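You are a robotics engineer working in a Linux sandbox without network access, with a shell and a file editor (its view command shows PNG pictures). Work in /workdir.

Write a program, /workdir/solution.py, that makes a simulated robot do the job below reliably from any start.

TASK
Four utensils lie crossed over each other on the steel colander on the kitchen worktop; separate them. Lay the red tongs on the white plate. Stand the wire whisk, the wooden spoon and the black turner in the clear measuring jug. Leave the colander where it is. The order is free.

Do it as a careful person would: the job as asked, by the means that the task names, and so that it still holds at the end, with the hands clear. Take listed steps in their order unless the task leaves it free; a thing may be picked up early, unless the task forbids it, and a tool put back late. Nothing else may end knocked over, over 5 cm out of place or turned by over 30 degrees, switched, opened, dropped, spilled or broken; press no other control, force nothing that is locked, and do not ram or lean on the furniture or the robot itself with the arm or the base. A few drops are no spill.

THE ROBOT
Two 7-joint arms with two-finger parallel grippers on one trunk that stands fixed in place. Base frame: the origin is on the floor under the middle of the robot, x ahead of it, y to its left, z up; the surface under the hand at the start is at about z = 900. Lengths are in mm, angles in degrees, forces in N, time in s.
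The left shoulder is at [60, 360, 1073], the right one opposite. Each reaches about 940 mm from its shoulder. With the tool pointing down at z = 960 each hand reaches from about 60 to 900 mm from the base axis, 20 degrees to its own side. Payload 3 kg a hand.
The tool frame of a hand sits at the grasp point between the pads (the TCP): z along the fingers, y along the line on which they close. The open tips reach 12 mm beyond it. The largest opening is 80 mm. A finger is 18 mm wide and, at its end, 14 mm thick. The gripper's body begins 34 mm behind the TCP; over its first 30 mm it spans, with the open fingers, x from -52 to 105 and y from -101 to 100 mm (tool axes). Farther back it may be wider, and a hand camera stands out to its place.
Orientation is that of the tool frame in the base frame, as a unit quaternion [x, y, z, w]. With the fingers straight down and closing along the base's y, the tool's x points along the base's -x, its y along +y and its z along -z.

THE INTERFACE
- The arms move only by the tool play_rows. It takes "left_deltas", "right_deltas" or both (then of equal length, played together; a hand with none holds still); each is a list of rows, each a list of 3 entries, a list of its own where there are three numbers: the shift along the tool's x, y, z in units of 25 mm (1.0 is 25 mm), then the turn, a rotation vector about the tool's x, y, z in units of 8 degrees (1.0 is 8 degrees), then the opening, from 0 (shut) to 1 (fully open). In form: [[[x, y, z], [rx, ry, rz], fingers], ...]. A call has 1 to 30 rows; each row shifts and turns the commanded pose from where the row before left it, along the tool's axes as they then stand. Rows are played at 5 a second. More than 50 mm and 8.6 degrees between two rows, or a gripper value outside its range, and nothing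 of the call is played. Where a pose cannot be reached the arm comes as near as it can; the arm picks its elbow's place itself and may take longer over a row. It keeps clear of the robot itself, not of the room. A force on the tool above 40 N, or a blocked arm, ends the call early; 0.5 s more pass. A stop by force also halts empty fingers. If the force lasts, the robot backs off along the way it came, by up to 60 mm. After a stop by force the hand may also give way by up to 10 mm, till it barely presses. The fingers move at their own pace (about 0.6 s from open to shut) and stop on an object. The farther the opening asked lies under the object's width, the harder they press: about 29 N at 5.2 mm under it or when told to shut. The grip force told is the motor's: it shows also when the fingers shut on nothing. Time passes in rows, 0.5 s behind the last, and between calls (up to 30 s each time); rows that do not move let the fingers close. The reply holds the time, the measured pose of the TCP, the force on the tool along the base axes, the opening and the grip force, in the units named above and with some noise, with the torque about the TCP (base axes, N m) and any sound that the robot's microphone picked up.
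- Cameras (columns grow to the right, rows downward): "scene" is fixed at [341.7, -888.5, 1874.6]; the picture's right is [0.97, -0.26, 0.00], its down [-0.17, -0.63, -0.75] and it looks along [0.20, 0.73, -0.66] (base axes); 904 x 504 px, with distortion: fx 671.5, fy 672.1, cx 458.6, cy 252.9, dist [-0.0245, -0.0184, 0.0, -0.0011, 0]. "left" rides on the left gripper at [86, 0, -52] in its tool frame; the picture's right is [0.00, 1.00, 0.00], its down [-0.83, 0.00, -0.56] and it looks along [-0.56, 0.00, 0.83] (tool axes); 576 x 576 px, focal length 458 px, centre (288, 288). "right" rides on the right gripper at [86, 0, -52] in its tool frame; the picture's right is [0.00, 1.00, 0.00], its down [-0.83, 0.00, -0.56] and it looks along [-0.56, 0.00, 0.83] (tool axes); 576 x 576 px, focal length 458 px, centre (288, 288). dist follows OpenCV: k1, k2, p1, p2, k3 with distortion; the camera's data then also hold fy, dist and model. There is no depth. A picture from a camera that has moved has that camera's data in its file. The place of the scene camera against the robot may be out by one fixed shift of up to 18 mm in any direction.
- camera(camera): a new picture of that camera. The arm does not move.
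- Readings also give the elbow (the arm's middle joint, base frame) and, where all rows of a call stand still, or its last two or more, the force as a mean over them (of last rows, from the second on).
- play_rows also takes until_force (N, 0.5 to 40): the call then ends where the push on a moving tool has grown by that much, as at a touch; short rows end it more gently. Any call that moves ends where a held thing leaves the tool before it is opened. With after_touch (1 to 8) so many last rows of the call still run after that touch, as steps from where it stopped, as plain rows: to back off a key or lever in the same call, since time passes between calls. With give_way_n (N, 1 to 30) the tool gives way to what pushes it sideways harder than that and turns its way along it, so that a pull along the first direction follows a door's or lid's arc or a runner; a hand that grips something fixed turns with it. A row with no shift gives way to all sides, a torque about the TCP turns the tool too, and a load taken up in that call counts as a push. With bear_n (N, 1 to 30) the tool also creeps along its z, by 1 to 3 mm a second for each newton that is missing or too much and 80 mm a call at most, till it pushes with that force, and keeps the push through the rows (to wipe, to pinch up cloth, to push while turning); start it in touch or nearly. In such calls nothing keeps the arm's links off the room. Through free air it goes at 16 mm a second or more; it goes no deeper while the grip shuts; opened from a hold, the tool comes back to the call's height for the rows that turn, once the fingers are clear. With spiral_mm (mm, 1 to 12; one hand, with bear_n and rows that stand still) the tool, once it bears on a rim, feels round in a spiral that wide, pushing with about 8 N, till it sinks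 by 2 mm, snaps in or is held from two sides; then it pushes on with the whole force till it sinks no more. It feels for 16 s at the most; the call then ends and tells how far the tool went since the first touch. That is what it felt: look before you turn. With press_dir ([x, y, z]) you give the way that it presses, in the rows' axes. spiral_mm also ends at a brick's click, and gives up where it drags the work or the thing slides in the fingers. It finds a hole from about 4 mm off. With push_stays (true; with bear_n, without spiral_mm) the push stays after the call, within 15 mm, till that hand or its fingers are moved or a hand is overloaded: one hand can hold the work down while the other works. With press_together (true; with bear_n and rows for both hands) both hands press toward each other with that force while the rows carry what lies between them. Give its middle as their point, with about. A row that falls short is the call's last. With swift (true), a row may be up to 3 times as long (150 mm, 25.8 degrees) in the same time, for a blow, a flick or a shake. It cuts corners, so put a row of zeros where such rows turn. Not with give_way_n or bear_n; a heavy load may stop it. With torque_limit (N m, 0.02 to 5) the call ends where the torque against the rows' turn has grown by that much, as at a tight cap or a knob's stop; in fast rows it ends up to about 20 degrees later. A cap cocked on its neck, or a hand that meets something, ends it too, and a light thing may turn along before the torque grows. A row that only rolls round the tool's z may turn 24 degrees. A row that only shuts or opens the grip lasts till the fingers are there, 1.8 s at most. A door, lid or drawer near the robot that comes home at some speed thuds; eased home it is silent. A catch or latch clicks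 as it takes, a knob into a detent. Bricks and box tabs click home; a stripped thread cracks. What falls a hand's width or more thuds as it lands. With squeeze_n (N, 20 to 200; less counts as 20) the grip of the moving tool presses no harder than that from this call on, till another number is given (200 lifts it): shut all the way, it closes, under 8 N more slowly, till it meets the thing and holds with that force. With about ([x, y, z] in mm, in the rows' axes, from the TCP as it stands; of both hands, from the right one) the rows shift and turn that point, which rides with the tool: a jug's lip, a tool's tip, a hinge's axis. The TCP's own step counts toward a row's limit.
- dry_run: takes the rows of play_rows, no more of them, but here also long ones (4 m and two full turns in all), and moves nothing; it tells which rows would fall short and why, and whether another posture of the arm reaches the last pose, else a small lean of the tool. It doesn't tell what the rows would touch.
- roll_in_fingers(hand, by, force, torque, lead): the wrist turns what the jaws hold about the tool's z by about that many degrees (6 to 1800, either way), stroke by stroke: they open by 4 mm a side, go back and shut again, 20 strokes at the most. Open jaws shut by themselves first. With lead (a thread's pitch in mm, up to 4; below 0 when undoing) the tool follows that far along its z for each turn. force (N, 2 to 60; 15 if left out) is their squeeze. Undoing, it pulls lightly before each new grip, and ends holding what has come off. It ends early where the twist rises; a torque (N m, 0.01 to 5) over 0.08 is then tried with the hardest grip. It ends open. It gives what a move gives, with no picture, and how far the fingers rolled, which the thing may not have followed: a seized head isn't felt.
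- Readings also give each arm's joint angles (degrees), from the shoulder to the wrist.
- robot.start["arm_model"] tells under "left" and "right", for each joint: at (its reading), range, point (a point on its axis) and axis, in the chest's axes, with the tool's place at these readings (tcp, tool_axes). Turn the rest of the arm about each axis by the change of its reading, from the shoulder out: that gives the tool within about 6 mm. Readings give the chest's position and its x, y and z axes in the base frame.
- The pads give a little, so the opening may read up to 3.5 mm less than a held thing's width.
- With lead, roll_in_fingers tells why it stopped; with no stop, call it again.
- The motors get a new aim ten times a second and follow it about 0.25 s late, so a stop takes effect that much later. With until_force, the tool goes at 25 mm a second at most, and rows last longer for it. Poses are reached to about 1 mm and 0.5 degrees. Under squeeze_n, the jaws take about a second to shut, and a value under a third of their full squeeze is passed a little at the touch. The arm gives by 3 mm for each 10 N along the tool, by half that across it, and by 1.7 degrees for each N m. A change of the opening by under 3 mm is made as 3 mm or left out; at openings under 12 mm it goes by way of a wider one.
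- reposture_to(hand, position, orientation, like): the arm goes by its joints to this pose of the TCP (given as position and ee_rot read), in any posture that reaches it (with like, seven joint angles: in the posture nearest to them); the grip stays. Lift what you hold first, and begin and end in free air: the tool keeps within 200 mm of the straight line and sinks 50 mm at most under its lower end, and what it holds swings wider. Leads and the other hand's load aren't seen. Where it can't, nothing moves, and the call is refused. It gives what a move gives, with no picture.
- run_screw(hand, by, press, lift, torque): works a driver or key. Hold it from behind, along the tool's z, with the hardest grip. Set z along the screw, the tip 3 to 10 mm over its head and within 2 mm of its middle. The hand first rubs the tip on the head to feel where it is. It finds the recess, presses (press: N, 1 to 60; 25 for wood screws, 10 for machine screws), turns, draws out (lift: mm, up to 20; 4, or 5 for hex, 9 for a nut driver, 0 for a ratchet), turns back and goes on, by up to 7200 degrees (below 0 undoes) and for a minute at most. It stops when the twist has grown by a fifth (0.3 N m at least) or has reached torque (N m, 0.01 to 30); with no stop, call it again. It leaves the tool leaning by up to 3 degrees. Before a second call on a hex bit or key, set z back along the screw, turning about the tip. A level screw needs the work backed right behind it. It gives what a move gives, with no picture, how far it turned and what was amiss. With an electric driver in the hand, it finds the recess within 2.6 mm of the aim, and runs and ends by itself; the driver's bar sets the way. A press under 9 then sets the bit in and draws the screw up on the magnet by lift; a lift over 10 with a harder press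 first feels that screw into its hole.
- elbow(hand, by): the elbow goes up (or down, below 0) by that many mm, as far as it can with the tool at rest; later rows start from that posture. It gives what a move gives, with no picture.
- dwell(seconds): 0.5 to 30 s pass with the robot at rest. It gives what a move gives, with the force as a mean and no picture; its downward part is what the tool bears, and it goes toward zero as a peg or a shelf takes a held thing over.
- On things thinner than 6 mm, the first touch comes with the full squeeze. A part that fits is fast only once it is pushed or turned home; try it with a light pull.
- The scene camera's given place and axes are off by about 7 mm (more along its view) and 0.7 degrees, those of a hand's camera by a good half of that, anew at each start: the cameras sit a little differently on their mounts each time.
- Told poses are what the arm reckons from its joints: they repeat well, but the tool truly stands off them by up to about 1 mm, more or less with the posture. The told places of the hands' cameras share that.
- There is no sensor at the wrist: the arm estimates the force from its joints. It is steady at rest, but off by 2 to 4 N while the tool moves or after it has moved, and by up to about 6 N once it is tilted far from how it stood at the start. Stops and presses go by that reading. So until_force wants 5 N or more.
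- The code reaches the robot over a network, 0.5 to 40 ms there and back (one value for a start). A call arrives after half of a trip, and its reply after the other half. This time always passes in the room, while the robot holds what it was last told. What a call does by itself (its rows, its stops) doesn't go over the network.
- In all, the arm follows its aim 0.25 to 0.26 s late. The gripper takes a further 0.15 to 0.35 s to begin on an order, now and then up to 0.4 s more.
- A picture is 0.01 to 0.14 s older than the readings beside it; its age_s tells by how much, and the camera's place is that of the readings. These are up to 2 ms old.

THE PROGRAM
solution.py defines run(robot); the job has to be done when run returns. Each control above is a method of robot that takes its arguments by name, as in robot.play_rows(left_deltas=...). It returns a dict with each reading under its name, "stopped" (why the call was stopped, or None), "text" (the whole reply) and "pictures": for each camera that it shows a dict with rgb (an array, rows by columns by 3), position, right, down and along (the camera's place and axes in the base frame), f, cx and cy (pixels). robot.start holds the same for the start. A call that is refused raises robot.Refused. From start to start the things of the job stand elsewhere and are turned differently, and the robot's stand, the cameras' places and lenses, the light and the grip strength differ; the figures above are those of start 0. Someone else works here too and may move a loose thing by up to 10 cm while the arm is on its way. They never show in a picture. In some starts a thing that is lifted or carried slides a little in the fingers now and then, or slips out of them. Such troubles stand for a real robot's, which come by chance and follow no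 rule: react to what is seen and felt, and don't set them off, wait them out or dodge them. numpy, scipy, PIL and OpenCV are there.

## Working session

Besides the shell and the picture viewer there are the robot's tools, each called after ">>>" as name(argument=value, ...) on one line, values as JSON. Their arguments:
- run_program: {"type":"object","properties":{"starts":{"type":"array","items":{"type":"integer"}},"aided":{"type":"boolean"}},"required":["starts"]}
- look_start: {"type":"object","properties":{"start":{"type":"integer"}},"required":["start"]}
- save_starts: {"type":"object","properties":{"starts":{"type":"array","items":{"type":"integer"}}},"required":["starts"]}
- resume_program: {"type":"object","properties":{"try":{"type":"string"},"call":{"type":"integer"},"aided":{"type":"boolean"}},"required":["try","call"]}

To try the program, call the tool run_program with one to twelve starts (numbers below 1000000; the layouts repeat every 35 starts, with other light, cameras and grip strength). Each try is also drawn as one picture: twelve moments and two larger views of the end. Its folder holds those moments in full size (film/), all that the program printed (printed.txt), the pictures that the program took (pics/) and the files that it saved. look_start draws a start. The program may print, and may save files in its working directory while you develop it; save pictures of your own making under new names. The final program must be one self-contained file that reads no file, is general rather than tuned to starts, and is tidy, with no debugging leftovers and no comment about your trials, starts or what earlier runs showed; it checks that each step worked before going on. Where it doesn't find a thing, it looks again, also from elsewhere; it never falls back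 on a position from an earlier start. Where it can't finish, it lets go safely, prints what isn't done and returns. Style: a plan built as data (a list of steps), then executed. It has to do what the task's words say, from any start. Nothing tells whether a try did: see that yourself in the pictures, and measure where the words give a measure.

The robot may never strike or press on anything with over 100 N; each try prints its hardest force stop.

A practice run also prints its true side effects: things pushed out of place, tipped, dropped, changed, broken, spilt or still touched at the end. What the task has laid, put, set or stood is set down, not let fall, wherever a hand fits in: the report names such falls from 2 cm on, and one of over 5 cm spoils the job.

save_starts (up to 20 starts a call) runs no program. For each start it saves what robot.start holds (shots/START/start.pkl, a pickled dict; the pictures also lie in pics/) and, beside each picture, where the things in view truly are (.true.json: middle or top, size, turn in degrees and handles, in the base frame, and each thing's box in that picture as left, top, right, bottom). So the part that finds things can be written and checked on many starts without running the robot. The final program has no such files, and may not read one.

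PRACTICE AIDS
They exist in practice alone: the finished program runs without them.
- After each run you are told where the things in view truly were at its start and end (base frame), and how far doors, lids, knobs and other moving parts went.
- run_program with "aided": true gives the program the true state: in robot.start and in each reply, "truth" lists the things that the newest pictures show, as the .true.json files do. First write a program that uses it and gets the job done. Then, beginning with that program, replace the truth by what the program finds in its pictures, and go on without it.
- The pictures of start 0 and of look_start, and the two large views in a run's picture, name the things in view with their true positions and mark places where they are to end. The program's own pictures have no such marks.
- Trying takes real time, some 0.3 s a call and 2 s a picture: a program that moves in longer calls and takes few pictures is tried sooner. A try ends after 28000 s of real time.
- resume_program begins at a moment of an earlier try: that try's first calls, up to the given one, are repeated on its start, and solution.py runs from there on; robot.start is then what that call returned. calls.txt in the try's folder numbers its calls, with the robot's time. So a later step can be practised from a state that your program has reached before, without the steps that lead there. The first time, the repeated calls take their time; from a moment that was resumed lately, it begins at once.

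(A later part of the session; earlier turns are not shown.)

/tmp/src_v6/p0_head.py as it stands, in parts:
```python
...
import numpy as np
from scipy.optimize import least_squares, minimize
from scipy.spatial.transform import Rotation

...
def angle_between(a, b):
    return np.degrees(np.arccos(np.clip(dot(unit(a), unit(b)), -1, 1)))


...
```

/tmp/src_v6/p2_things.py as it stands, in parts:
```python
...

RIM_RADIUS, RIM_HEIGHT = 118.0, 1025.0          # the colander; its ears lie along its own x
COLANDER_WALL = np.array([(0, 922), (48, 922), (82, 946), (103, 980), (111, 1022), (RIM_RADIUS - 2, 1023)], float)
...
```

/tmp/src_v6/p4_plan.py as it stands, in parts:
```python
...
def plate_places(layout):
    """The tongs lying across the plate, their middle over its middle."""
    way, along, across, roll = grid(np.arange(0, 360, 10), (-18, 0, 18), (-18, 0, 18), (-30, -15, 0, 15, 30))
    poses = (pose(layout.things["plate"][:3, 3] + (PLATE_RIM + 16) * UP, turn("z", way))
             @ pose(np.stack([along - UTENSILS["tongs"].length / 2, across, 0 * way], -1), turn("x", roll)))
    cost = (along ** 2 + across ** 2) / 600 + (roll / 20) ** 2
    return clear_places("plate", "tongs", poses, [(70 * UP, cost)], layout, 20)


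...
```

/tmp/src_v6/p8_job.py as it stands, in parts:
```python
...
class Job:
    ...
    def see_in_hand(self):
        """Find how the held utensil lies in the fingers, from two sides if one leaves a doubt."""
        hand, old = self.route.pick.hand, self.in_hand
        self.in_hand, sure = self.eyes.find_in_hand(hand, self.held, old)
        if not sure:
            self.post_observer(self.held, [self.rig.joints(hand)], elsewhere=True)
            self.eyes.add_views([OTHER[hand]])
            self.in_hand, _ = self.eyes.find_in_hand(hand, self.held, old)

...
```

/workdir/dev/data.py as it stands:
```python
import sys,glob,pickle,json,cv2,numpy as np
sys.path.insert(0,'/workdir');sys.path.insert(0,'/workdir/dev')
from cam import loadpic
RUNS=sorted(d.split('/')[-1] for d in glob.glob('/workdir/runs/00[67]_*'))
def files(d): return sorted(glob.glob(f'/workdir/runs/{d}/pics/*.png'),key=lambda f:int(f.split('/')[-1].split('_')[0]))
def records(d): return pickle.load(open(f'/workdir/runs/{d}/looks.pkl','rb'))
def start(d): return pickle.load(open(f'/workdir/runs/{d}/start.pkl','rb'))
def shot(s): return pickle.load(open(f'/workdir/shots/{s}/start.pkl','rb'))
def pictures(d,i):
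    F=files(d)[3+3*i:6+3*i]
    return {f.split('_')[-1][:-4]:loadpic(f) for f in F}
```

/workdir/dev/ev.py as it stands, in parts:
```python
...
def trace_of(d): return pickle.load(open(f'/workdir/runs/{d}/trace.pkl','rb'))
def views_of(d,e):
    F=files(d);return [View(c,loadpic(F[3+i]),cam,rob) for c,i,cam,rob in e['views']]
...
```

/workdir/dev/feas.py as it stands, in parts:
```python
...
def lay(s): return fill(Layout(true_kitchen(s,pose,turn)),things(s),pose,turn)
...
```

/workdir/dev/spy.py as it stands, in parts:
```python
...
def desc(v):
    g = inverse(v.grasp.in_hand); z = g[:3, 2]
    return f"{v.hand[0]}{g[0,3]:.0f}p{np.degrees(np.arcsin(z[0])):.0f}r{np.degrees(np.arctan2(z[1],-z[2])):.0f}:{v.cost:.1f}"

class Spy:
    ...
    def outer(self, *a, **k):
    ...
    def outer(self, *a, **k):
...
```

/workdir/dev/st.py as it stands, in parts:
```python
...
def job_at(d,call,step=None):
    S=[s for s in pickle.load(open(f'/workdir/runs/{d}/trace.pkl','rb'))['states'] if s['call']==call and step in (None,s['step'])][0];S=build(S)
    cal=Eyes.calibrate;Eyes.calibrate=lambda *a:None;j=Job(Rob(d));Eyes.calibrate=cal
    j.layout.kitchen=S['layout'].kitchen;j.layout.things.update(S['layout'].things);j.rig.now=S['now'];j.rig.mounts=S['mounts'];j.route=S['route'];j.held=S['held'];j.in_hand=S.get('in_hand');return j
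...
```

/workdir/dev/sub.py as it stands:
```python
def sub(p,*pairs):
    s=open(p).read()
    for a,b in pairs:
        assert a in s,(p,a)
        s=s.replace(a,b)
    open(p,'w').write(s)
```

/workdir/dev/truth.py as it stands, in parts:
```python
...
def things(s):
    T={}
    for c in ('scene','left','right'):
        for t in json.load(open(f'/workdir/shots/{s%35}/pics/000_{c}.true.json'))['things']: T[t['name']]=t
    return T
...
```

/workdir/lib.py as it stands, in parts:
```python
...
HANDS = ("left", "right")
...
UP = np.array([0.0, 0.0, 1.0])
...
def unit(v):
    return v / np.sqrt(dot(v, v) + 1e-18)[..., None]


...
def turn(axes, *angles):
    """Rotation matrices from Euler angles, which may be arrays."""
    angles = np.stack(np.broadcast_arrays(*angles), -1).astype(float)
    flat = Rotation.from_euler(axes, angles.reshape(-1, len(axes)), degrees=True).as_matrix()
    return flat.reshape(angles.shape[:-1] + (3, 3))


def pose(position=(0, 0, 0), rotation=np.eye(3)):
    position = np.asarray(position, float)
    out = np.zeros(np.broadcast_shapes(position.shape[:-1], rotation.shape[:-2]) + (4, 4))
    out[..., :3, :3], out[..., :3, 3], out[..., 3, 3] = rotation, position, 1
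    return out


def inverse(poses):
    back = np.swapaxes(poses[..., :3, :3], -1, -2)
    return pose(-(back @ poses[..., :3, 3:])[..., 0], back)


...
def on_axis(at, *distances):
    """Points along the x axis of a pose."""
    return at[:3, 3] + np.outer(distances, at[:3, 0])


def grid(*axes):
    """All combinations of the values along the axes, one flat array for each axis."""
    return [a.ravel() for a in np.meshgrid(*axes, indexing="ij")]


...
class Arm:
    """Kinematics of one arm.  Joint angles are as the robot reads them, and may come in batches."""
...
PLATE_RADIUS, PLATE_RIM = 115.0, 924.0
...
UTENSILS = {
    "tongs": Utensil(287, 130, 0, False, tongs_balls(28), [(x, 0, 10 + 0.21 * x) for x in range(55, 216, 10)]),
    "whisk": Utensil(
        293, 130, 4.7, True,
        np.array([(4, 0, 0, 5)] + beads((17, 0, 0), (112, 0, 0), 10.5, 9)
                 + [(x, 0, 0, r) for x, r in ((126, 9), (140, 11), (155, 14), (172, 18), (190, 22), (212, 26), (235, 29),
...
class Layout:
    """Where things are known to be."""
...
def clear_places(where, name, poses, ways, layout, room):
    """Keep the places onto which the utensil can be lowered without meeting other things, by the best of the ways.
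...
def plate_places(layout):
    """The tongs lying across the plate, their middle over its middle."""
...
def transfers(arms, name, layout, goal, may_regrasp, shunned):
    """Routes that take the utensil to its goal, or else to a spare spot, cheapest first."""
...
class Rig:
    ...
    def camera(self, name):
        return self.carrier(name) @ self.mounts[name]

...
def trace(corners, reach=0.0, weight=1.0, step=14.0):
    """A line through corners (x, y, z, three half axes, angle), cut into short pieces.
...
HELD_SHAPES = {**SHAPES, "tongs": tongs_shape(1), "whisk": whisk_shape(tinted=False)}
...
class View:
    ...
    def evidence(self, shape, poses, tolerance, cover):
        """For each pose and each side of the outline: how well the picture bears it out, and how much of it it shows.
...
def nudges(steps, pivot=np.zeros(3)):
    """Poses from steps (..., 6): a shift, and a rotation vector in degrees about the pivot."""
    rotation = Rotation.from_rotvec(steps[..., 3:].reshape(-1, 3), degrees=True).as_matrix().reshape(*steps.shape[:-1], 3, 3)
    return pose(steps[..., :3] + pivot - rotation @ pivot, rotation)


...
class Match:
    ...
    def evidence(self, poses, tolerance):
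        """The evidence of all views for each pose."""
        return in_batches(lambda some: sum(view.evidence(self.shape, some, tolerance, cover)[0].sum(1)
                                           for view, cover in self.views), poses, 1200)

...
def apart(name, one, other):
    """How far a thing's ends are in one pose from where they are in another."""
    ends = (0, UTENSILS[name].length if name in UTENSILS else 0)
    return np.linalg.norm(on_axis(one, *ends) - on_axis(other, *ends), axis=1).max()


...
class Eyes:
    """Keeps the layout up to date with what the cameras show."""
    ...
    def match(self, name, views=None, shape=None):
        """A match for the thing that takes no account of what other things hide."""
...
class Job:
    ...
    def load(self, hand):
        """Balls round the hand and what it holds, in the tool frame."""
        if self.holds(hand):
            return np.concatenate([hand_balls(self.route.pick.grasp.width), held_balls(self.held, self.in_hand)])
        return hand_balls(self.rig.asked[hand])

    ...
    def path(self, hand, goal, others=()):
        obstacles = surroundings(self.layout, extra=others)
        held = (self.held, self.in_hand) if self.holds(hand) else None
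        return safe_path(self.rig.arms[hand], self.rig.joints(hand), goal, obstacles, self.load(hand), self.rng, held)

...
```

View /workdir/v/ov.png

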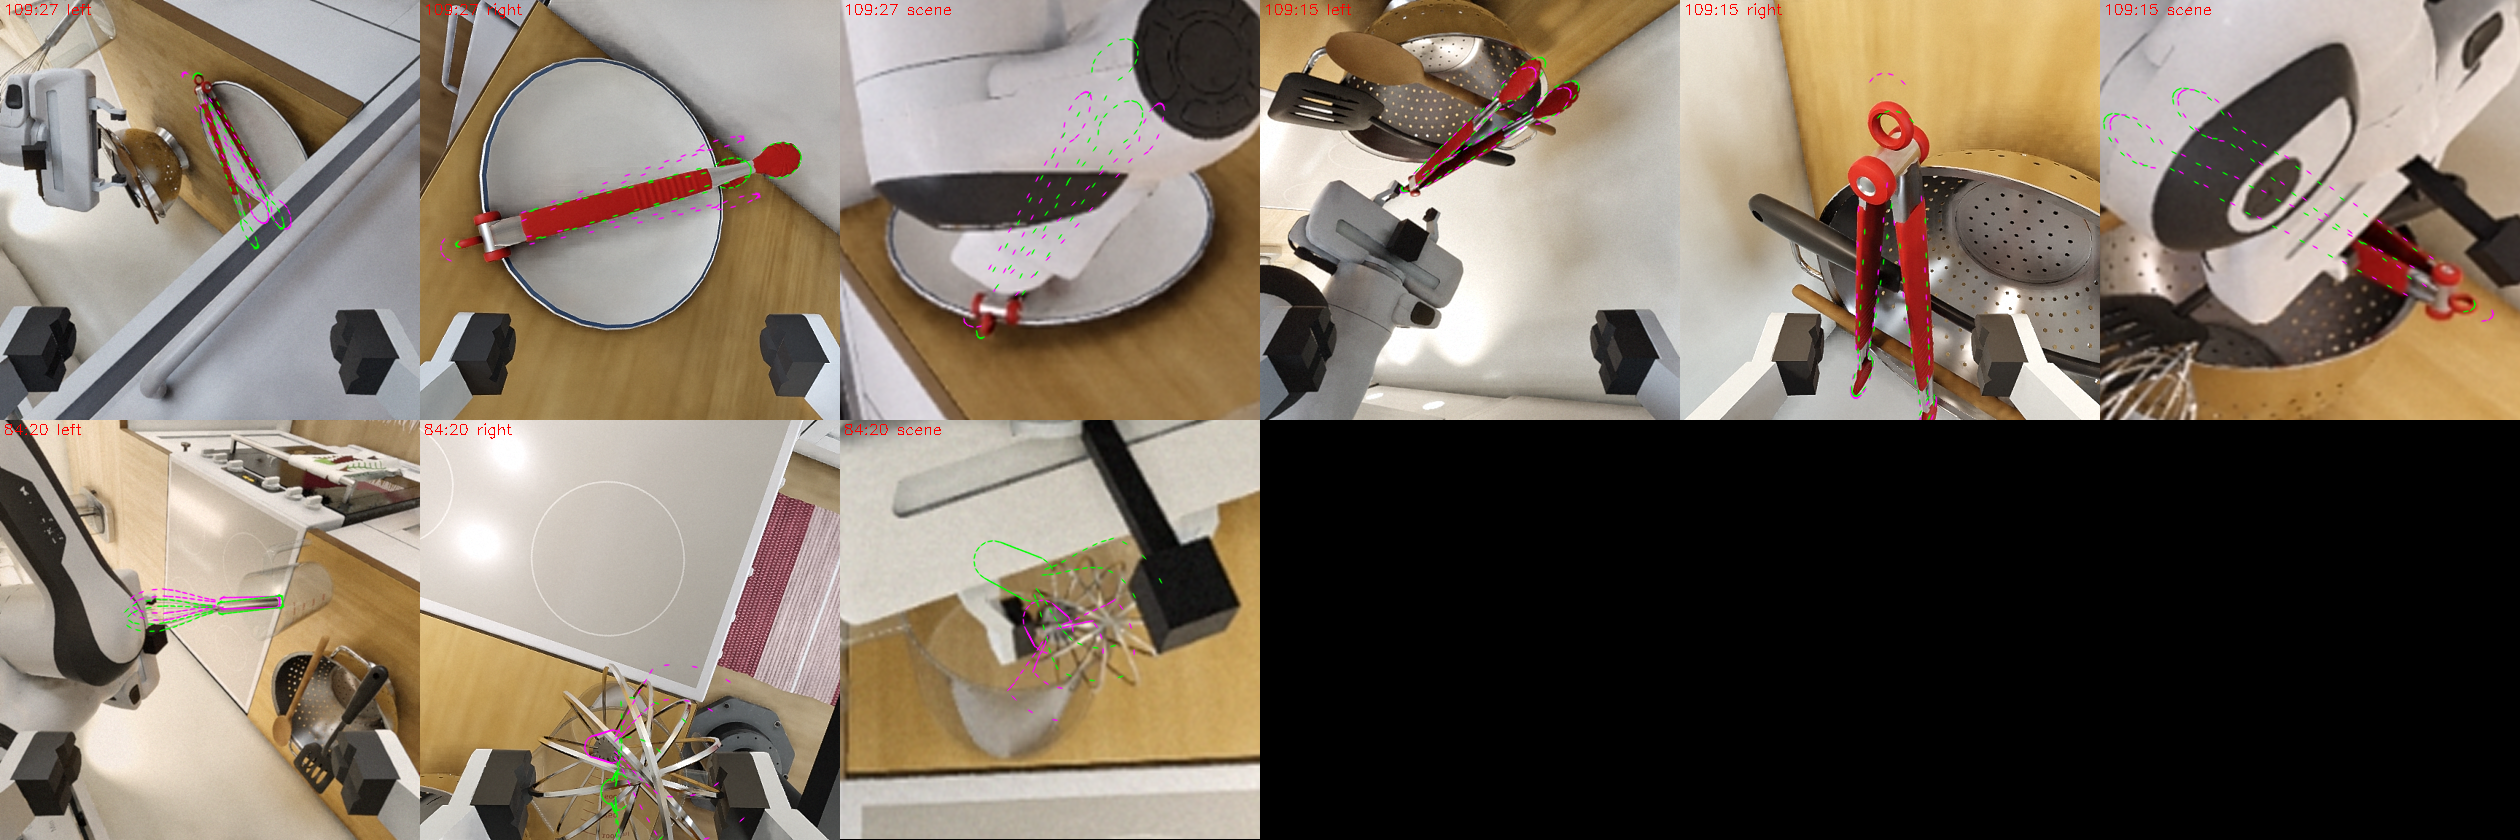

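```bash
cd /workdir && cat > /tmp/t8.py <<'E'
import sys,glob;sys.path.insert(0,'/workdir/dev')
from st import *
from ev import trace_of,views_of
rows=[]
for d in sorted(glob.glob('/workdir/runs/01[346]_*')+glob.glob('/workdir/runs/020_*')):
    d=d.split('/')[-1];T=trace_of(d)
    for i,e in enumerate(T['events']):
        if e['method']!='find_in_hand' or e['args'][1]!='whisk' or 'whisk' not in e['truth']: continue
        hand,name,old=e['args'];now=e['now']
        tool=pose(now[hand+'_position'],Rotation.from_quat(now[hand+'_ee_rot']).as_matrix())
        est=e['est']['whisk'];err=np.linalg.norm(on_axis(est,61)-on_axis(e['truth']['whisk'],65))
        _,score,shown,q=e['found']['whisk'][0]
        sure=q>1.25*.26 and shown>.5 and apart(name,old,inverse(tool)@est)<15
        eyes=Eyes.__new__(Eyes);eyes.layout=Layout(e['kitchen'],dict(e['before']));eyes.carried={};eyes.rng=np.random.default_rng(0)
        V=[v for v in views_of(d,e) if v.name!=hand];m=eyes.match('whisk',V,HELD_SHAPES['whisk'])
        riv=tool@nudges(np.outer((0,-10,10),(0,0,0,0,1,0)))@inverse(tool)@est
        ev=m.evidence(riv,2.5)
        side=[(v.evidence(m.shape,est[None],1.0,c)[0].sum(),abs(unit(on_axis(est,60)[0]-v.camera[:3,3])@tool[:3,1])) for v,c in m.views]
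        print(d[:3],d[9:],i,'err %3.0f'%err,'sure' if sure else '    ','rival %.2f'%(ev[1:].max()/ev[0]),' '.join('%.2f@%.2f'%s for s in side),flush=True)
E
export OMP_NUM_THREADS=1 OPENBLAS_NUM_THREADS=1; python3 /tmp/t8.py > /tmp/o8.txt; wc -l /tmp/o8.txt; echo; grep sure /tmp/o8.txt | sort -k5 -n -r | head -16; echo; grep sure /tmp/o8.txt | sort -k8 -n -r | head -24
```

```text
185 /tmp/o8.txt

020 84 20 err  33 sure rival 0.62 0.38@0.41 0.00@0.20
020 84 18 err  31 sure rival 0.56 0.41@0.42 0.00@0.21
020 84 16 err  23 sure rival 0.70 0.53@0.41 0.00@0.07
013 28 13 err   8 sure rival 0.52 0.24@0.34 0.02@0.13
020 76 16 err   7 sure rival 0.68 0.00@0.20 0.34@0.16
013 12 25 err   6 sure rival 0.46 0.52@0.75 0.01@0.04
020 134 18 err   5 sure rival 0.46 0.56@0.33 0.01@0.03
014 29 18 err   5 sure rival 0.42 0.37@0.27 0.02@0.28
013 12 23 err   5 sure rival 0.36 0.72@0.83 0.02@0.07
020 73 29 err   4 sure rival 0.64 0.55@0.55 0.00@0.06
016 74 73 err   4 sure rival 0.61 0.49@0.39 0.05@0.15
016 74 71 err   4 sure rival 0.55 0.73@0.46 0.08@0.18
016 74 69 err   4 sure rival 0.63 0.69@0.51 0.05@0.19
016 74 62 err   4 sure rival 0.46 0.37@0.65 0.00@0.41
014 20 20 err   4 sure rival 0.51 0.15@0.52 0.04@0.28 0.34@0.70
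013 22 25 err   4 sure rival 0.30 0.45@0.64 0.26@0.79

020 134 24 err   1 sure rival 0.91 0.15@0.51 0.07@0.27
013 27 15 err   2 sure rival 0.82 0.31@0.46 0.05@0.52
016 59 22 err   2 sure rival 0.73 0.45@0.54 -0.00@0.16
016 58 24 err   2 sure rival 0.73 0.51@0.24 0.05@0.25
020 73 20 err   2 sure rival 0.71 0.65@0.10 0.00@0.01 0.51@0.41
013 27 17 err   2 sure rival 0.71 0.33@0.44 0.01@0.50
020 84 16 err  23 sure rival 0.70 0.53@0.41 0.00@0.07
020 76 16 err   7 sure rival 0.68 0.00@0.20 0.34@0.16
020 205 18 err   3 sure rival 0.68 0.68@0.30 -0.01@0.03
020 73 27 err   1 sure rival 0.65 0.58@0.59 0.00@0.10
016 59 20 err   2 sure rival 0.65 0.52@0.55 0.00@0.14
020 73 29 err   4 sure rival 0.64 0.55@0.55 0.00@0.06
020 109 4 err   1 sure rival 0.64 0.59@0.54 0.25@0.43
016 67 16 err   3 sure rival 0.64 0.56@0.46 -0.00@0.05
016 74 69 err   4 sure rival 0.63 0.69@0.51 0.05@0.19
020 84 20 err  33 sure rival 0.62 0.38@0.41 0.00@0.20
016 66 21 err   3 sure rival 0.62 0.48@0.49 0.23@0.21
020 68 13 err   2 sure rival 0.61 0.59@0.42 0.00@0.16
016 74 73 err   4 sure rival 0.61 0.49@0.39 0.05@0.15
016 60 25 err   2 sure rival 0.61 0.06@0.37 0.01@0.30 0.70@0.29
016 60 18 err   0 sure rival 0.61 0.68@0.41 0.20@0.11
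016 59 18 err   2 sure rival 0.61 0.55@0.54 0.01@0.12
016 74 60 err   3 sure rival 0.60 0.41@0.65 0.00@0.42
016 66 23 err   2 sure rival 0.60 0.46@0.49 0.06@0.16
```

```bash
cd /workdir && cat > /tmp/t9.py <<'E'
import sys,glob;sys.path.insert(0,'/workdir/dev')
from st import *
from ev import trace_of,views_of
roll=lambda p:np.degrees(np.arctan(p[1,2]/p[1,1]))
for d in sorted(glob.glob('/workdir/runs/01[2346]_*')+glob.glob('/workdir/runs/020_*')):
    d=d.split('/')[-1];T=trace_of(d);out=defaultdict(list)
    for i,e in enumerate(T['events']):
        if e['method']!='find_in_hand' or e['args'][1] not in('tongs','turner'): continue
        hand,name,old=e['args'];now=e['now']
        tool=pose(now[hand+'_position'],Rotation.from_quat(now[hand+'_ee_rot']).as_matrix())
        at,score,shown,q=e['found'][name][0]
        if abs(roll(old))>15: out[name].append('%.0f>%.0f(q%.0f)'%(roll(old),roll(inverse(tool)@at),q*100))
    for n,v in out.items(): print(d,n,*v[:5])
E
export OMP_NUM_THREADS=1 OPENBLAS_NUM_THREADS=1; python3 /tmp/t9.py
```

```text
012_start11 turner 20>19(q67) 20>20(q43) 20>21(q40)
012_start12 tongs -20>0(q51) -20>-0(q52) -20>5(q43) -20>-1(q42)
012_start15 turner 20>20(q63) 20>19(q51) 20>18(q42)
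013_start1 turner 20>17(q68) 20>21(q41) 20>19(q46) 20>19(q45)
013_start12 tongs -20>-7(q30) -20>4(q24) -20>5(q28)
013_start12 turner 20>20(q65) 20>19(q63) 20>22(q55) 20>21(q52) 20>19(q43)
013_start18 turner 20>18(q72) 20>19(q45) 20>11(q30) 20>17(q13) 20>56(q27)
013_start22 turner 30>31(q68) 30>84(q59)
013_start28 turner 30>31(q63) 30>42(q40) 30>39(q32) 30>36(q28)
013_start34 turner -20>-29(q67) -20>-30(q66) -20>-23(q66) -20>-24(q59) -20>-25(q49)
014_start19 turner 20>22(q74) 20>23(q72) 20>18(q36) 20>19(q33) 20>18(q26)
014_start30 turner 20>21(q62) 20>10(q55) 20>18(q52) 20>19(q46)
016_start56 turner 20>23(q63) 20>-21(q61) 20>10(q49) 20>10(q33)
016_start60 tongs -20>-0(q24) -20>-22(q58) -20>-31(q52)
016_start60 turner -20>-21(q65) -20>-11(q47) -20>-17(q43) -20>-18(q36)
020_start109 tongs -30>-53(q60) -30>-42(q13) -30>-39(q17) -30>-31(q11) -30>-32(q17)
020_start68 turner 20>25(q57) 20>25(q55) 20>24(q53) 20>24(q40)
020_start72 turner 30>26(q71) 30>26(q71) 30>29(q67) 30>43(q60) 30>37(q54)
020_start73 turner 30>32(q62) 30>50(q50) 30>50(q46) 30>50(q43)
020_start76 tongs -20>-6(q33) -20>-12(q22) -20>-6(q30)
020_start76 turner -20>-24(q62) -20>-14(q54) -20>-22(q40) -20>-24(q31)
```

```bash
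cd /workdir && python3 - <<'E'
import sys;sys.path.insert(0,'dev')
from sub import sub
sub('src/p4_plan.py',("(-18, 0, 18), (-30, -15, 0, 15, 30))","(-18, 0, 18), (-14, 0, 14))"))
sub('src/p8_job.py',('''from two sides if one leaves a doubt."""''','''from two sides if one leaves a doubt or it has swung far."""'''),
 ("        if not sure:\n","        if not sure or angle_between(self.in_hand[:3, 0], self.route.pick.grasp.in_hand[:3, 0]) > 30:\n"))
sub('src/p0_head.py',("from scipy.optimize import least_squares, minimize\n",""))
sub('src/p2_things.py',("RIM_RADIUS, RIM_HEIGHT = 118.0, 1025.0          # the colander","RIM_RADIUS = 118.0                              # the colander"))
E
python3 build.py dev/spy.py; cat dev/feas.py; grep -n "least_squares\|RIM_HEIGHT\|minimize" dev/spy.py dev/truth.py dev/st.py dev/ev.py dev/feas.py dev/data.py dev/cal.py dev/cam.py
```

```text
# feas.py starts... : offline routes for whole layouts from the truth
import sys,time;sys.path.insert(0,'/workdir/dev')
from st import *
from truth import things,true_kitchen,fill
def lay(s): return fill(Layout(true_kitchen(s,pose,turn)),things(s),pose,turn)
if __name__=='__main__':
  for s in map(int,sys.argv[1:]):
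    L=lay(s);arms={h:Arm(h,shot(s)) for h in HANDS};row=[];t=time.time();left=['tongs','whisk','spoon','turner']
    if len(L.things)<7: print(s,'incomplete',list(L.things));continue
    for n in list(left):
        left.remove(n);R=transfers(arms,n,L,goal_places(n,L,arms,left),True,())
        if not R: row.append(n[:2]+' NONE');del L.things[n];continue
        r=R[0];row.append(f"{n[:2]} {desc(r.pick)}>{r.places.where[:2]}{r.place.cost:.1f}"+(f"/{np.hypot(*r.place.rise[:2]):.0f}" if r.places.where=='jug' else ''))
        if r.places.where=='jug': L.things[n]=settled(n,L.things['jug'],lean_way(L.things['jug'],r.place.at))
        else: del L.things[n]
    print(s,*row,f'{time.time()-t:.0f}s',sep=' | ',flush=True)
```

```bash
cd /workdir && cat > /tmp/t10.py <<'E'
import sys;sys.path.insert(0,'/workdir/dev')
from feas import *
for s in range(35):
    try: L=lay(s)
    except Exception as e: print(s,'no shot');continue
    if len(L.things)<7: continue
    arms={h:Arm(h,shot(s)) for h in HANDS}
    R=transfers(arms,'tongs',L,plate_places(L),True,())
    r=R[0] if R else None
    print(s,r and f"{desc(r.pick)}>{r.places.where[:2]}{r.place.cost:.1f} roll{np.degrees(np.arctan2(r.place.at[2,1],r.place.at[2,2])):.0f}",end=' | ',flush=True)
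E
export OMP_NUM_THREADS=1 OPENBLAS_NUM_THREADS=1; python3 /tmp/t10.py
```

```text
0 r165p30r-10:1.1>pl1.3 roll0 | 1 r165p-10r0:0.2>pl0.6 roll0 | 2 r185p-30r0:0.8>pl0.5 roll0 | 3 r165p-30r0:0.5>pl1.4 roll0 | 4 None | 5 r165p-20r0:0.2>pl0.5 roll0 | 6 r174p20r-30:5.2>sp1.7 roll20 | 7 r165p-10r0:0.2>pl0.6 roll0 | 8 l75p20r0:0.5>pl1.5 roll0 | 9 l95p10r0:0.3>pl0.9 roll0 | 10 r165p-10r0:0.2>pl1.1 roll0 | 11 l165p-10r0:0.2>pl0.5 roll0 | 12 r75p30r-20:1.7>pl2.2 roll14 | 13 r165p-30r0:0.4>pl2.3 roll0 | 14 r155p10r0:0.1>pl0.4 roll0 | 15 r165p-10r0:0.2>pl0.6 roll0 | 16 r165p-10r0:0.2>pl0.6 roll0 | 17 r165p-10r0:0.2>pl0.6 roll0 | 18 l95p-30r0:0.5>pl0.8 roll0 | 19 l65p10r10:0.7>pl4.0 roll-14 | 20 r155p20r0:0.2>pl0.8 roll0 | 21 l165p-30r0:0.4>pl0.8 roll0 | 22 l185p-30r0:0.7>pl0.8 roll0 | 23 r165p-10r0:0.2>pl0.7 roll0 | 24 r165p-20r0:0.3>pl0.3 roll0 | 25 r75p30r-20:1.7>pl1.8 roll14 | 26 r155p10r0:0.1>pl0.4 roll0 | 27 r75p30r0:0.8>pl0.9 roll0 | 28 r165p-30r10:0.6>pl1.1 roll0 | 29 r165p-30r10:1.1>pl1.3 roll0 | 30 r165p-30r10:0.6>pl1.0 roll0 | 31 r155p20r0:0.2>pl0.6 roll0 | 32 r165p-10r0:0.2>pl0.6 roll0 | 33 l95p-30r10:0.7>pl0.9 roll0 | 34 r95p10r0:0.2>pl0.5 roll0 | 
```

```bash
cd /workdir && cat > /tmp/t10.py <<'E'
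import sys;sys.path.insert(0,'/workdir/dev')
from feas import *
def pp(layout,rolls,k):
    way, along, across, roll = grid(np.arange(0, 360, 10), (-18, 0, 18), (-18, 0, 18), rolls)
    poses = (pose(layout.things["plate"][:3, 3] + (PLATE_RIM + 16) * UP, turn("z", way))
             @ pose(np.stack([along - UTENSILS["tongs"].length / 2, across, 0 * way], -1), turn("x", roll)))
    return clear_places("plate", "tongs", poses, [(70 * UP, (along ** 2 + across ** 2) / 600 + (roll / k) ** 2)], layout, 20)
for d,c in (('020_start109',67),('020_start76',11),('016_start74',None),('016_start60',None),('013_start12',None)):
    if c is None:
        c=[s['call'] for s in pickle.load(open(f'/workdir/runs/{d}/trace.pkl','rb'))['states'] if s['step']=='choose_route' and s['args']==('tongs',)][-1]
    j=job_at(d,c,'choose_route');L=j.layout
    for rolls,k in (((-30,-15,0,15,30),20),((-14,0,14),20),((-28,-14,0,14,28),14)):
        R=transfers(j.rig.arms,'tongs',L,pp(L,rolls,k),True,())
        print(d,rolls,k,*[f"{desc(r.pick)}>{r.places.where[:2]}{r.place.cost:.1f} roll{np.degrees(np.arctan2(r.place.at[2,1],r.place.at[2,2])):.0f} |" for r in R[:3]],flush=True)
E
export OMP_NUM_THREADS=1 OPENBLAS_NUM_THREADS=1; python3 /tmp/t10.py
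```

```text
020_start109 (-30, -15, 0, 15, 30) 20 r64p10r-30:4.4>pl2.9 roll15 | r64p10r-30:4.4>pl2.9 roll15 | r74p10r-30:5.0>pl2.5 roll15 |
020_start109 (-14, 0, 14) 20 r64p10r-30:4.4>pl2.8 roll14 | r64p10r-30:4.4>pl2.9 roll14 | r74p10r-30:5.0>pl2.5 roll14 |
020_start109 (-28, -14, 0, 14, 28) 14 r64p10r-30:4.4>pl3.3 roll14 | r64p10r-30:4.4>pl3.4 roll14 | r74p10r-30:5.0>pl3.0 roll14 |
020_start76 (-30, -15, 0, 15, 30) 20 r74p20r-20:3.5>pl1.8 roll15 | r74p20r-20:3.5>pl1.8 roll15 | r64p20r-20:3.3>pl2.1 roll15 |
020_start76 (-14, 0, 14) 20 r74p20r-20:3.5>pl1.8 roll14 | r74p20r-20:3.5>pl1.8 roll14 | r64p20r-20:3.3>pl2.1 roll14 |
020_start76 (-28, -14, 0, 14, 28) 14 r64p20r-20:3.3>pl2.4 roll0 | r64p20r-20:3.3>pl2.5 roll0 | r74p20r-20:3.5>pl2.3 roll14 |
016_start74 (-30, -15, 0, 15, 30) 20 r75p30r0:1.5>pl1.2 roll0 | r75p30r0:1.5>pl1.3 roll0 | r65p30r0:1.3>pl1.5 roll0 |
016_start74 (-14, 0, 14) 20 r75p30r0:1.5>pl1.2 roll0 | r75p30r0:1.5>pl1.3 roll0 | r65p30r0:1.3>pl1.5 roll0 |
016_start74 (-28, -14, 0, 14, 28) 14 r75p30r0:1.5>pl1.2 roll0 | r75p30r0:1.5>pl1.3 roll0 | r65p30r0:1.3>pl1.5 roll0 |
016_start60 (-30, -15, 0, 15, 30) 20 r74p20r-20:2.6>pl1.5 roll15 | r74p20r-20:2.6>pl1.4 roll15 | r64p20r-20:2.5>pl1.8 roll15 |
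016_start60 (-14, 0, 14) 20 r74p20r-20:2.6>pl1.4 roll14 | r74p20r-20:2.6>pl1.4 roll14 | r64p20r-20:2.5>pl1.8 roll14 |
016_start60 (-28, -14, 0, 14, 28) 14 r64p20r-20:2.5>pl1.9 roll0 | r74p20r-20:2.6>pl1.8 roll0 | r63p30r-20:2.4>pl2.0 roll0 |
013_start12 (-30, -15, 0, 15, 30) 20 r73p30r-20:2.3>pl2.0 roll15 | r63p30r-20:2.0>pl2.3 roll15 | r73p30r-20:2.3>pl2.1 roll15 |
013_start12 (-14, 0, 14) 20 r73p30r-20:2.3>pl2.0 roll14 | r63p30r-20:2.0>pl2.2 roll14 | r73p30r-20:2.3>pl2.0 roll14 |
013_start12 (-28, -14, 0, 14, 28) 14 r63p30r-20:2.0>pl2.5 roll0 | r63p30r-20:2.0>pl2.5 roll0 | r73p30r-20:2.3>pl2.4 roll0 |
```

```bash
cd /workdir && python3 - <<'E'
import sys;sys.path.insert(0,'dev')
from sub import sub
sub('src/p4_plan.py',("/ 600 + (roll / 20) ** 2","/ 600 + (roll / 11) ** 2"))
E
awk 'length>120{print FILENAME":"FNR":"$0}' src/p*.py | sed 's/^src\///; s/_[a-z]*\.py//'
```

```text
p1:44:        self.centres = [np.array(link)[:, :3] * ((1, 1, side) if i % 2 else (1, side, 1)) for i, link in enumerate(LINK_BALLS)]
p2:46:    arms = [b for s in (-1, 1) for z in (-5, 5) for b in beads((40, 6 * s, z), (226, s * (4 + 0.77 * spread), z), 6, 14)]
p2:57:                 + [(x, 0, 0, r) for x, r in ((126, 9), (140, 11), (155, 14), (172, 18), (190, 22), (212, 26), (235, 29),
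p2:60:        + [(x, 0, w) for x, w in ((140, 20), (152, 24), (164, 30), (175, 37), (190, 44), (202, 48), (215, 52), (230, 56),
p2:65:                 + [(x, y * w, 2, 8) for x, w in ((228, 8), (243, 14), (258, 16), (274, 14), (289, 5)) for y in (-1, 0, 1)]),
p4:92:        cost = (((x - utensil.balance) / 90) ** 2 + (pitch / 65) ** 2 + (shallow / 5) ** 2 + (roll / (25 if flat else 60)) ** 2
p4:157:                best[grasp.kind] = Visit(arm.hand, grasp, at, 100 * UP, entry[i], some[index[i]], leaves[index[i]], out[i], total)
p4:158:        waiting = [i for i in waiting if grasps[chosen[i]].kind not in best or cost[i] + 0.3 < best[grasps[chosen[i]].kind].cost]
p4:173:        going &= there & (joints[:, 3] > 32) & (arm.slack(joints) > 4) & (full_gap(arm, joints, obstacles, carried) > least)
p4:190:    spin, lane, lean, foot = grid(np.arange(0, 360, 30), np.arange(-33, 34, 11), np.arange(12, 37), np.arange(-42, 13, 2))
p4:223:            gap[some] = np.minimum(gap[some], obstacles.gap_at(shifted(poses, share * rises)[some], UTENSILS[name].balls))
p4:237:    inward = np.maximum(-dot(foot, lean), 0)[:, None] * lean        # brings the foot through the mouth well clear of the rim
p4:259:    local = pose(np.stack([x, y, 0 * x], -1), turn("ZYX", way, -utensil.slope, face + spin)) @ pose((-utensil.length / 2, 0, 0))
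p4:289:    """Poses to which a utensil can be slid so that it brings the top nearer, and still bridges the colander under it."""
p4:393:    picks = [v for arm in arms.values() for v in pick_options(arm, name, layout.things[name], surroundings(layout, (name,)))]
p5:35:        return np.concatenate([np.column_stack([links, LINK_RADII]), placed(hand_balls(opening), tool)]) + [0, 0, 0, spare]
p6:70:                          (2, [(44, 0, 2.5, 9.5, 90), (190, 0, 2, 9.5, 90)]), (0, [(191, 0, 1.5, 7, 90), (232, 0, 1.5, 6, 90)]),
p6:79:            (130, 0, 5.5, 90), (152, 0, 10, 90), (180, 0, 18, 90), (204, 0, 24, 90), (230, 53, 27, 93), (230, 53, 27, 78),
p6:84:        both_sides([(11, 0, 0, 1, 10, 10, 180), (11, 0, 0, 1, 10, 10, 90), (117, 0, 0, 0, 10, 10, 90)], 3 * tinted, step=10),
p6:85:        both_sides([(117, 0, 0, 5, 10, 10, 90), (117, 0, 0, 5, 10, 10, 45)], 2 * tinted), balloon(1, 1), balloon(0.55, 0.4))
p6:89:PAD_LINES = ([(2.5, 40, 12.3), (6, 40, 12.2), (8.5, 49.5, 10.5), (8.5, 49.6, -4.8)], [(8.5, 49.6, -4.8), (8.5, 40.2, -4.8)],
p6:92:PADS = Shape(BLACK, (1, 1, 1, 0, 0, 0), *[both_sides(line, reach, step=2.2) for line, reach in zip(PAD_LINES, (0.8, 0, 0.8, 0.8))])
p6:115:        both_sides([(10, 0, 0, 12, 12, 6, 180), (10, 0, 0, 12, 12, 6, 90), (55, 0, 1, 0, 11.5, 7, 90), (119, 0, 2, 0, 9, 6, 90)], 3),
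p6:118:        both_sides([(224, 7, -7), (228, 20, -7), (248, 32, -6), (270, 36, -5), (316, 37, -2), (325, 28, -2), (325, 0, -2)], 3)),
p6:155:    """A picture without its distortion, the pose of the camera that took it, and balls round the robot as it then stood."""
p6:164:            source = cv2.initUndistortRectifyMap(lens, np.array(picture["dist"]), None, plain, rgb.shape[1::-1], cv2.CV_32FC1)
p6:182:            self.maps[tint.colour, sigma] = cv2.convertScaleAbs(blurred(np.minimum(np.sqrt(dot(off, off)), 4), sigma / 2) * 60)
p6:197:                cv2.circle(image, (round(spots[i].real), round(spots[i].imag)), round(self.focal * balls[i, 3] / depths[i]),
p6:201:            sights = np.dstack([columns - self.centre.real, rows - self.centre.imag, 0 * rows + self.focal]) / self.focal
p6:233:    rotation = Rotation.from_rotvec(steps[..., 3:].reshape(-1, 3), degrees=True).as_matrix().reshape(*steps.shape[:-1], 3, 3)
p7:45:            step = climb(lambda steps: rate(at @ nudges(steps, self.shape.middle)), self.shape.freedom * tolerance, self.rng)
p7:52:        return Finding(at, score.sum() + np.sum(bias(at[None])), shown.sum(), ((score + 0.1 * overall) / (shown + 0.1)).min())
p7:105:        return -sum(weight * gaps ** 2 / (gaps ** 2 + size ** 2) for weight, size in ((0.08, 3), (0.15, 18))).sum(0) - on_brink
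p7:141:    return slanted @ pose(np.outer(head_down > 0, (UTENSILS[name].length, 0, 0)), turn("ZX", head_down, rng.uniform(0, 360, count)))
p7:151:        yield lying(name, spots_round(centres["colander"], 135, 40000, rng) + rng.uniform(1029, 1053, (40000, 1)) * UP, rng)
p7:159:        yield np.concatenate([leaning(name, centres["colander"], COLANDER_WALL, reach, 40000, rng) for reach in (110, 340)])
p7:185:    rested = resting(name, at @ nudges(np.column_stack([np.zeros((len(roll), 3)), roll, pitch, 0 * roll]), balance), TOP)
p7:195:COLANDER_SHELL = np.array([(*r * heading(way)[:2], z, 13) for r, z in ((60, 925), (80, 945), (93, 968), (101, 990), (104, 1010))
p7:259:        stands = pose(self.rng.uniform((-1450, -900, 0), (-750, 300, 0), (count, 3)), turn("z", self.rng.uniform(-70, 70, count)))
p7:276:            fixed, spread = apply(self.layout.kitchen, SHAPES["kitchen"].middle[None])[0], np.array([1, 1, 1.5, 0.06, 0.06, 0.06])
p7:317:            if wide.certainty > good and wide.shown > 0.45 and wide.score > near.score + 0.15 * abs(near.score) + 0.4 * good:
p7:324:            if (found.shown > 0.7 and apart(name, old, found.at) < 6) or before < min(0.3 + 0.6 * found.shown, 0.75) * after:
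p7:350:        views = [view for view in self.views if (view.name, name) != (hand, "whisk")]      # its wires are a maze from close by
p8:19:    return centre + np.concatenate([radius * heading(np.arange(0, 360, 45.0)) + height * UP for radius, height in sizes])
p8:82:        """Post the idle hand and go to where the visit begins.  If that hand bars the way, it stands aside meanwhile."""
p8:148:        """Bring the hand's camera to where it shows the points, clear of the balls keep_out; gives whether it got there."""
p8:162:        self.watch(hand, points, lambda sights: slope_liking(55)(sights) + 4 * shortfall(angle_between(sights, other), 70))
p8:284:            visits = place_options(self.rig.arms[hand], name, grasp, places, surroundings(self.layout), self.rig.joints(hand))
p8:408:            self.rig.glide(hand, shifted(self.rig.tool(hand), (TOP - self.rig.tool(hand)[2, 3]) * UP), until_force=TOUCH)
p8:476:    waiting = [name for name in job.left_to_do() if not any(name == other or job.lies_under(name, other) for other in given_up)]
p8:479:        name = min(waiting, key=lambda n: (any(job.lies_under(n, other) for other in waiting), n in job.too_far, job.failures[n]))
p8:482:            plan += [Step(action, bearer) for action in ("choose_slide", "approach", "grip", "slide")] + [Step("survey")]
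p8:512:    print("Not done: " + ", ".join(f"{name} to the {GOALS[name]}" for name in left) if left else "All four utensils are in place.")
```

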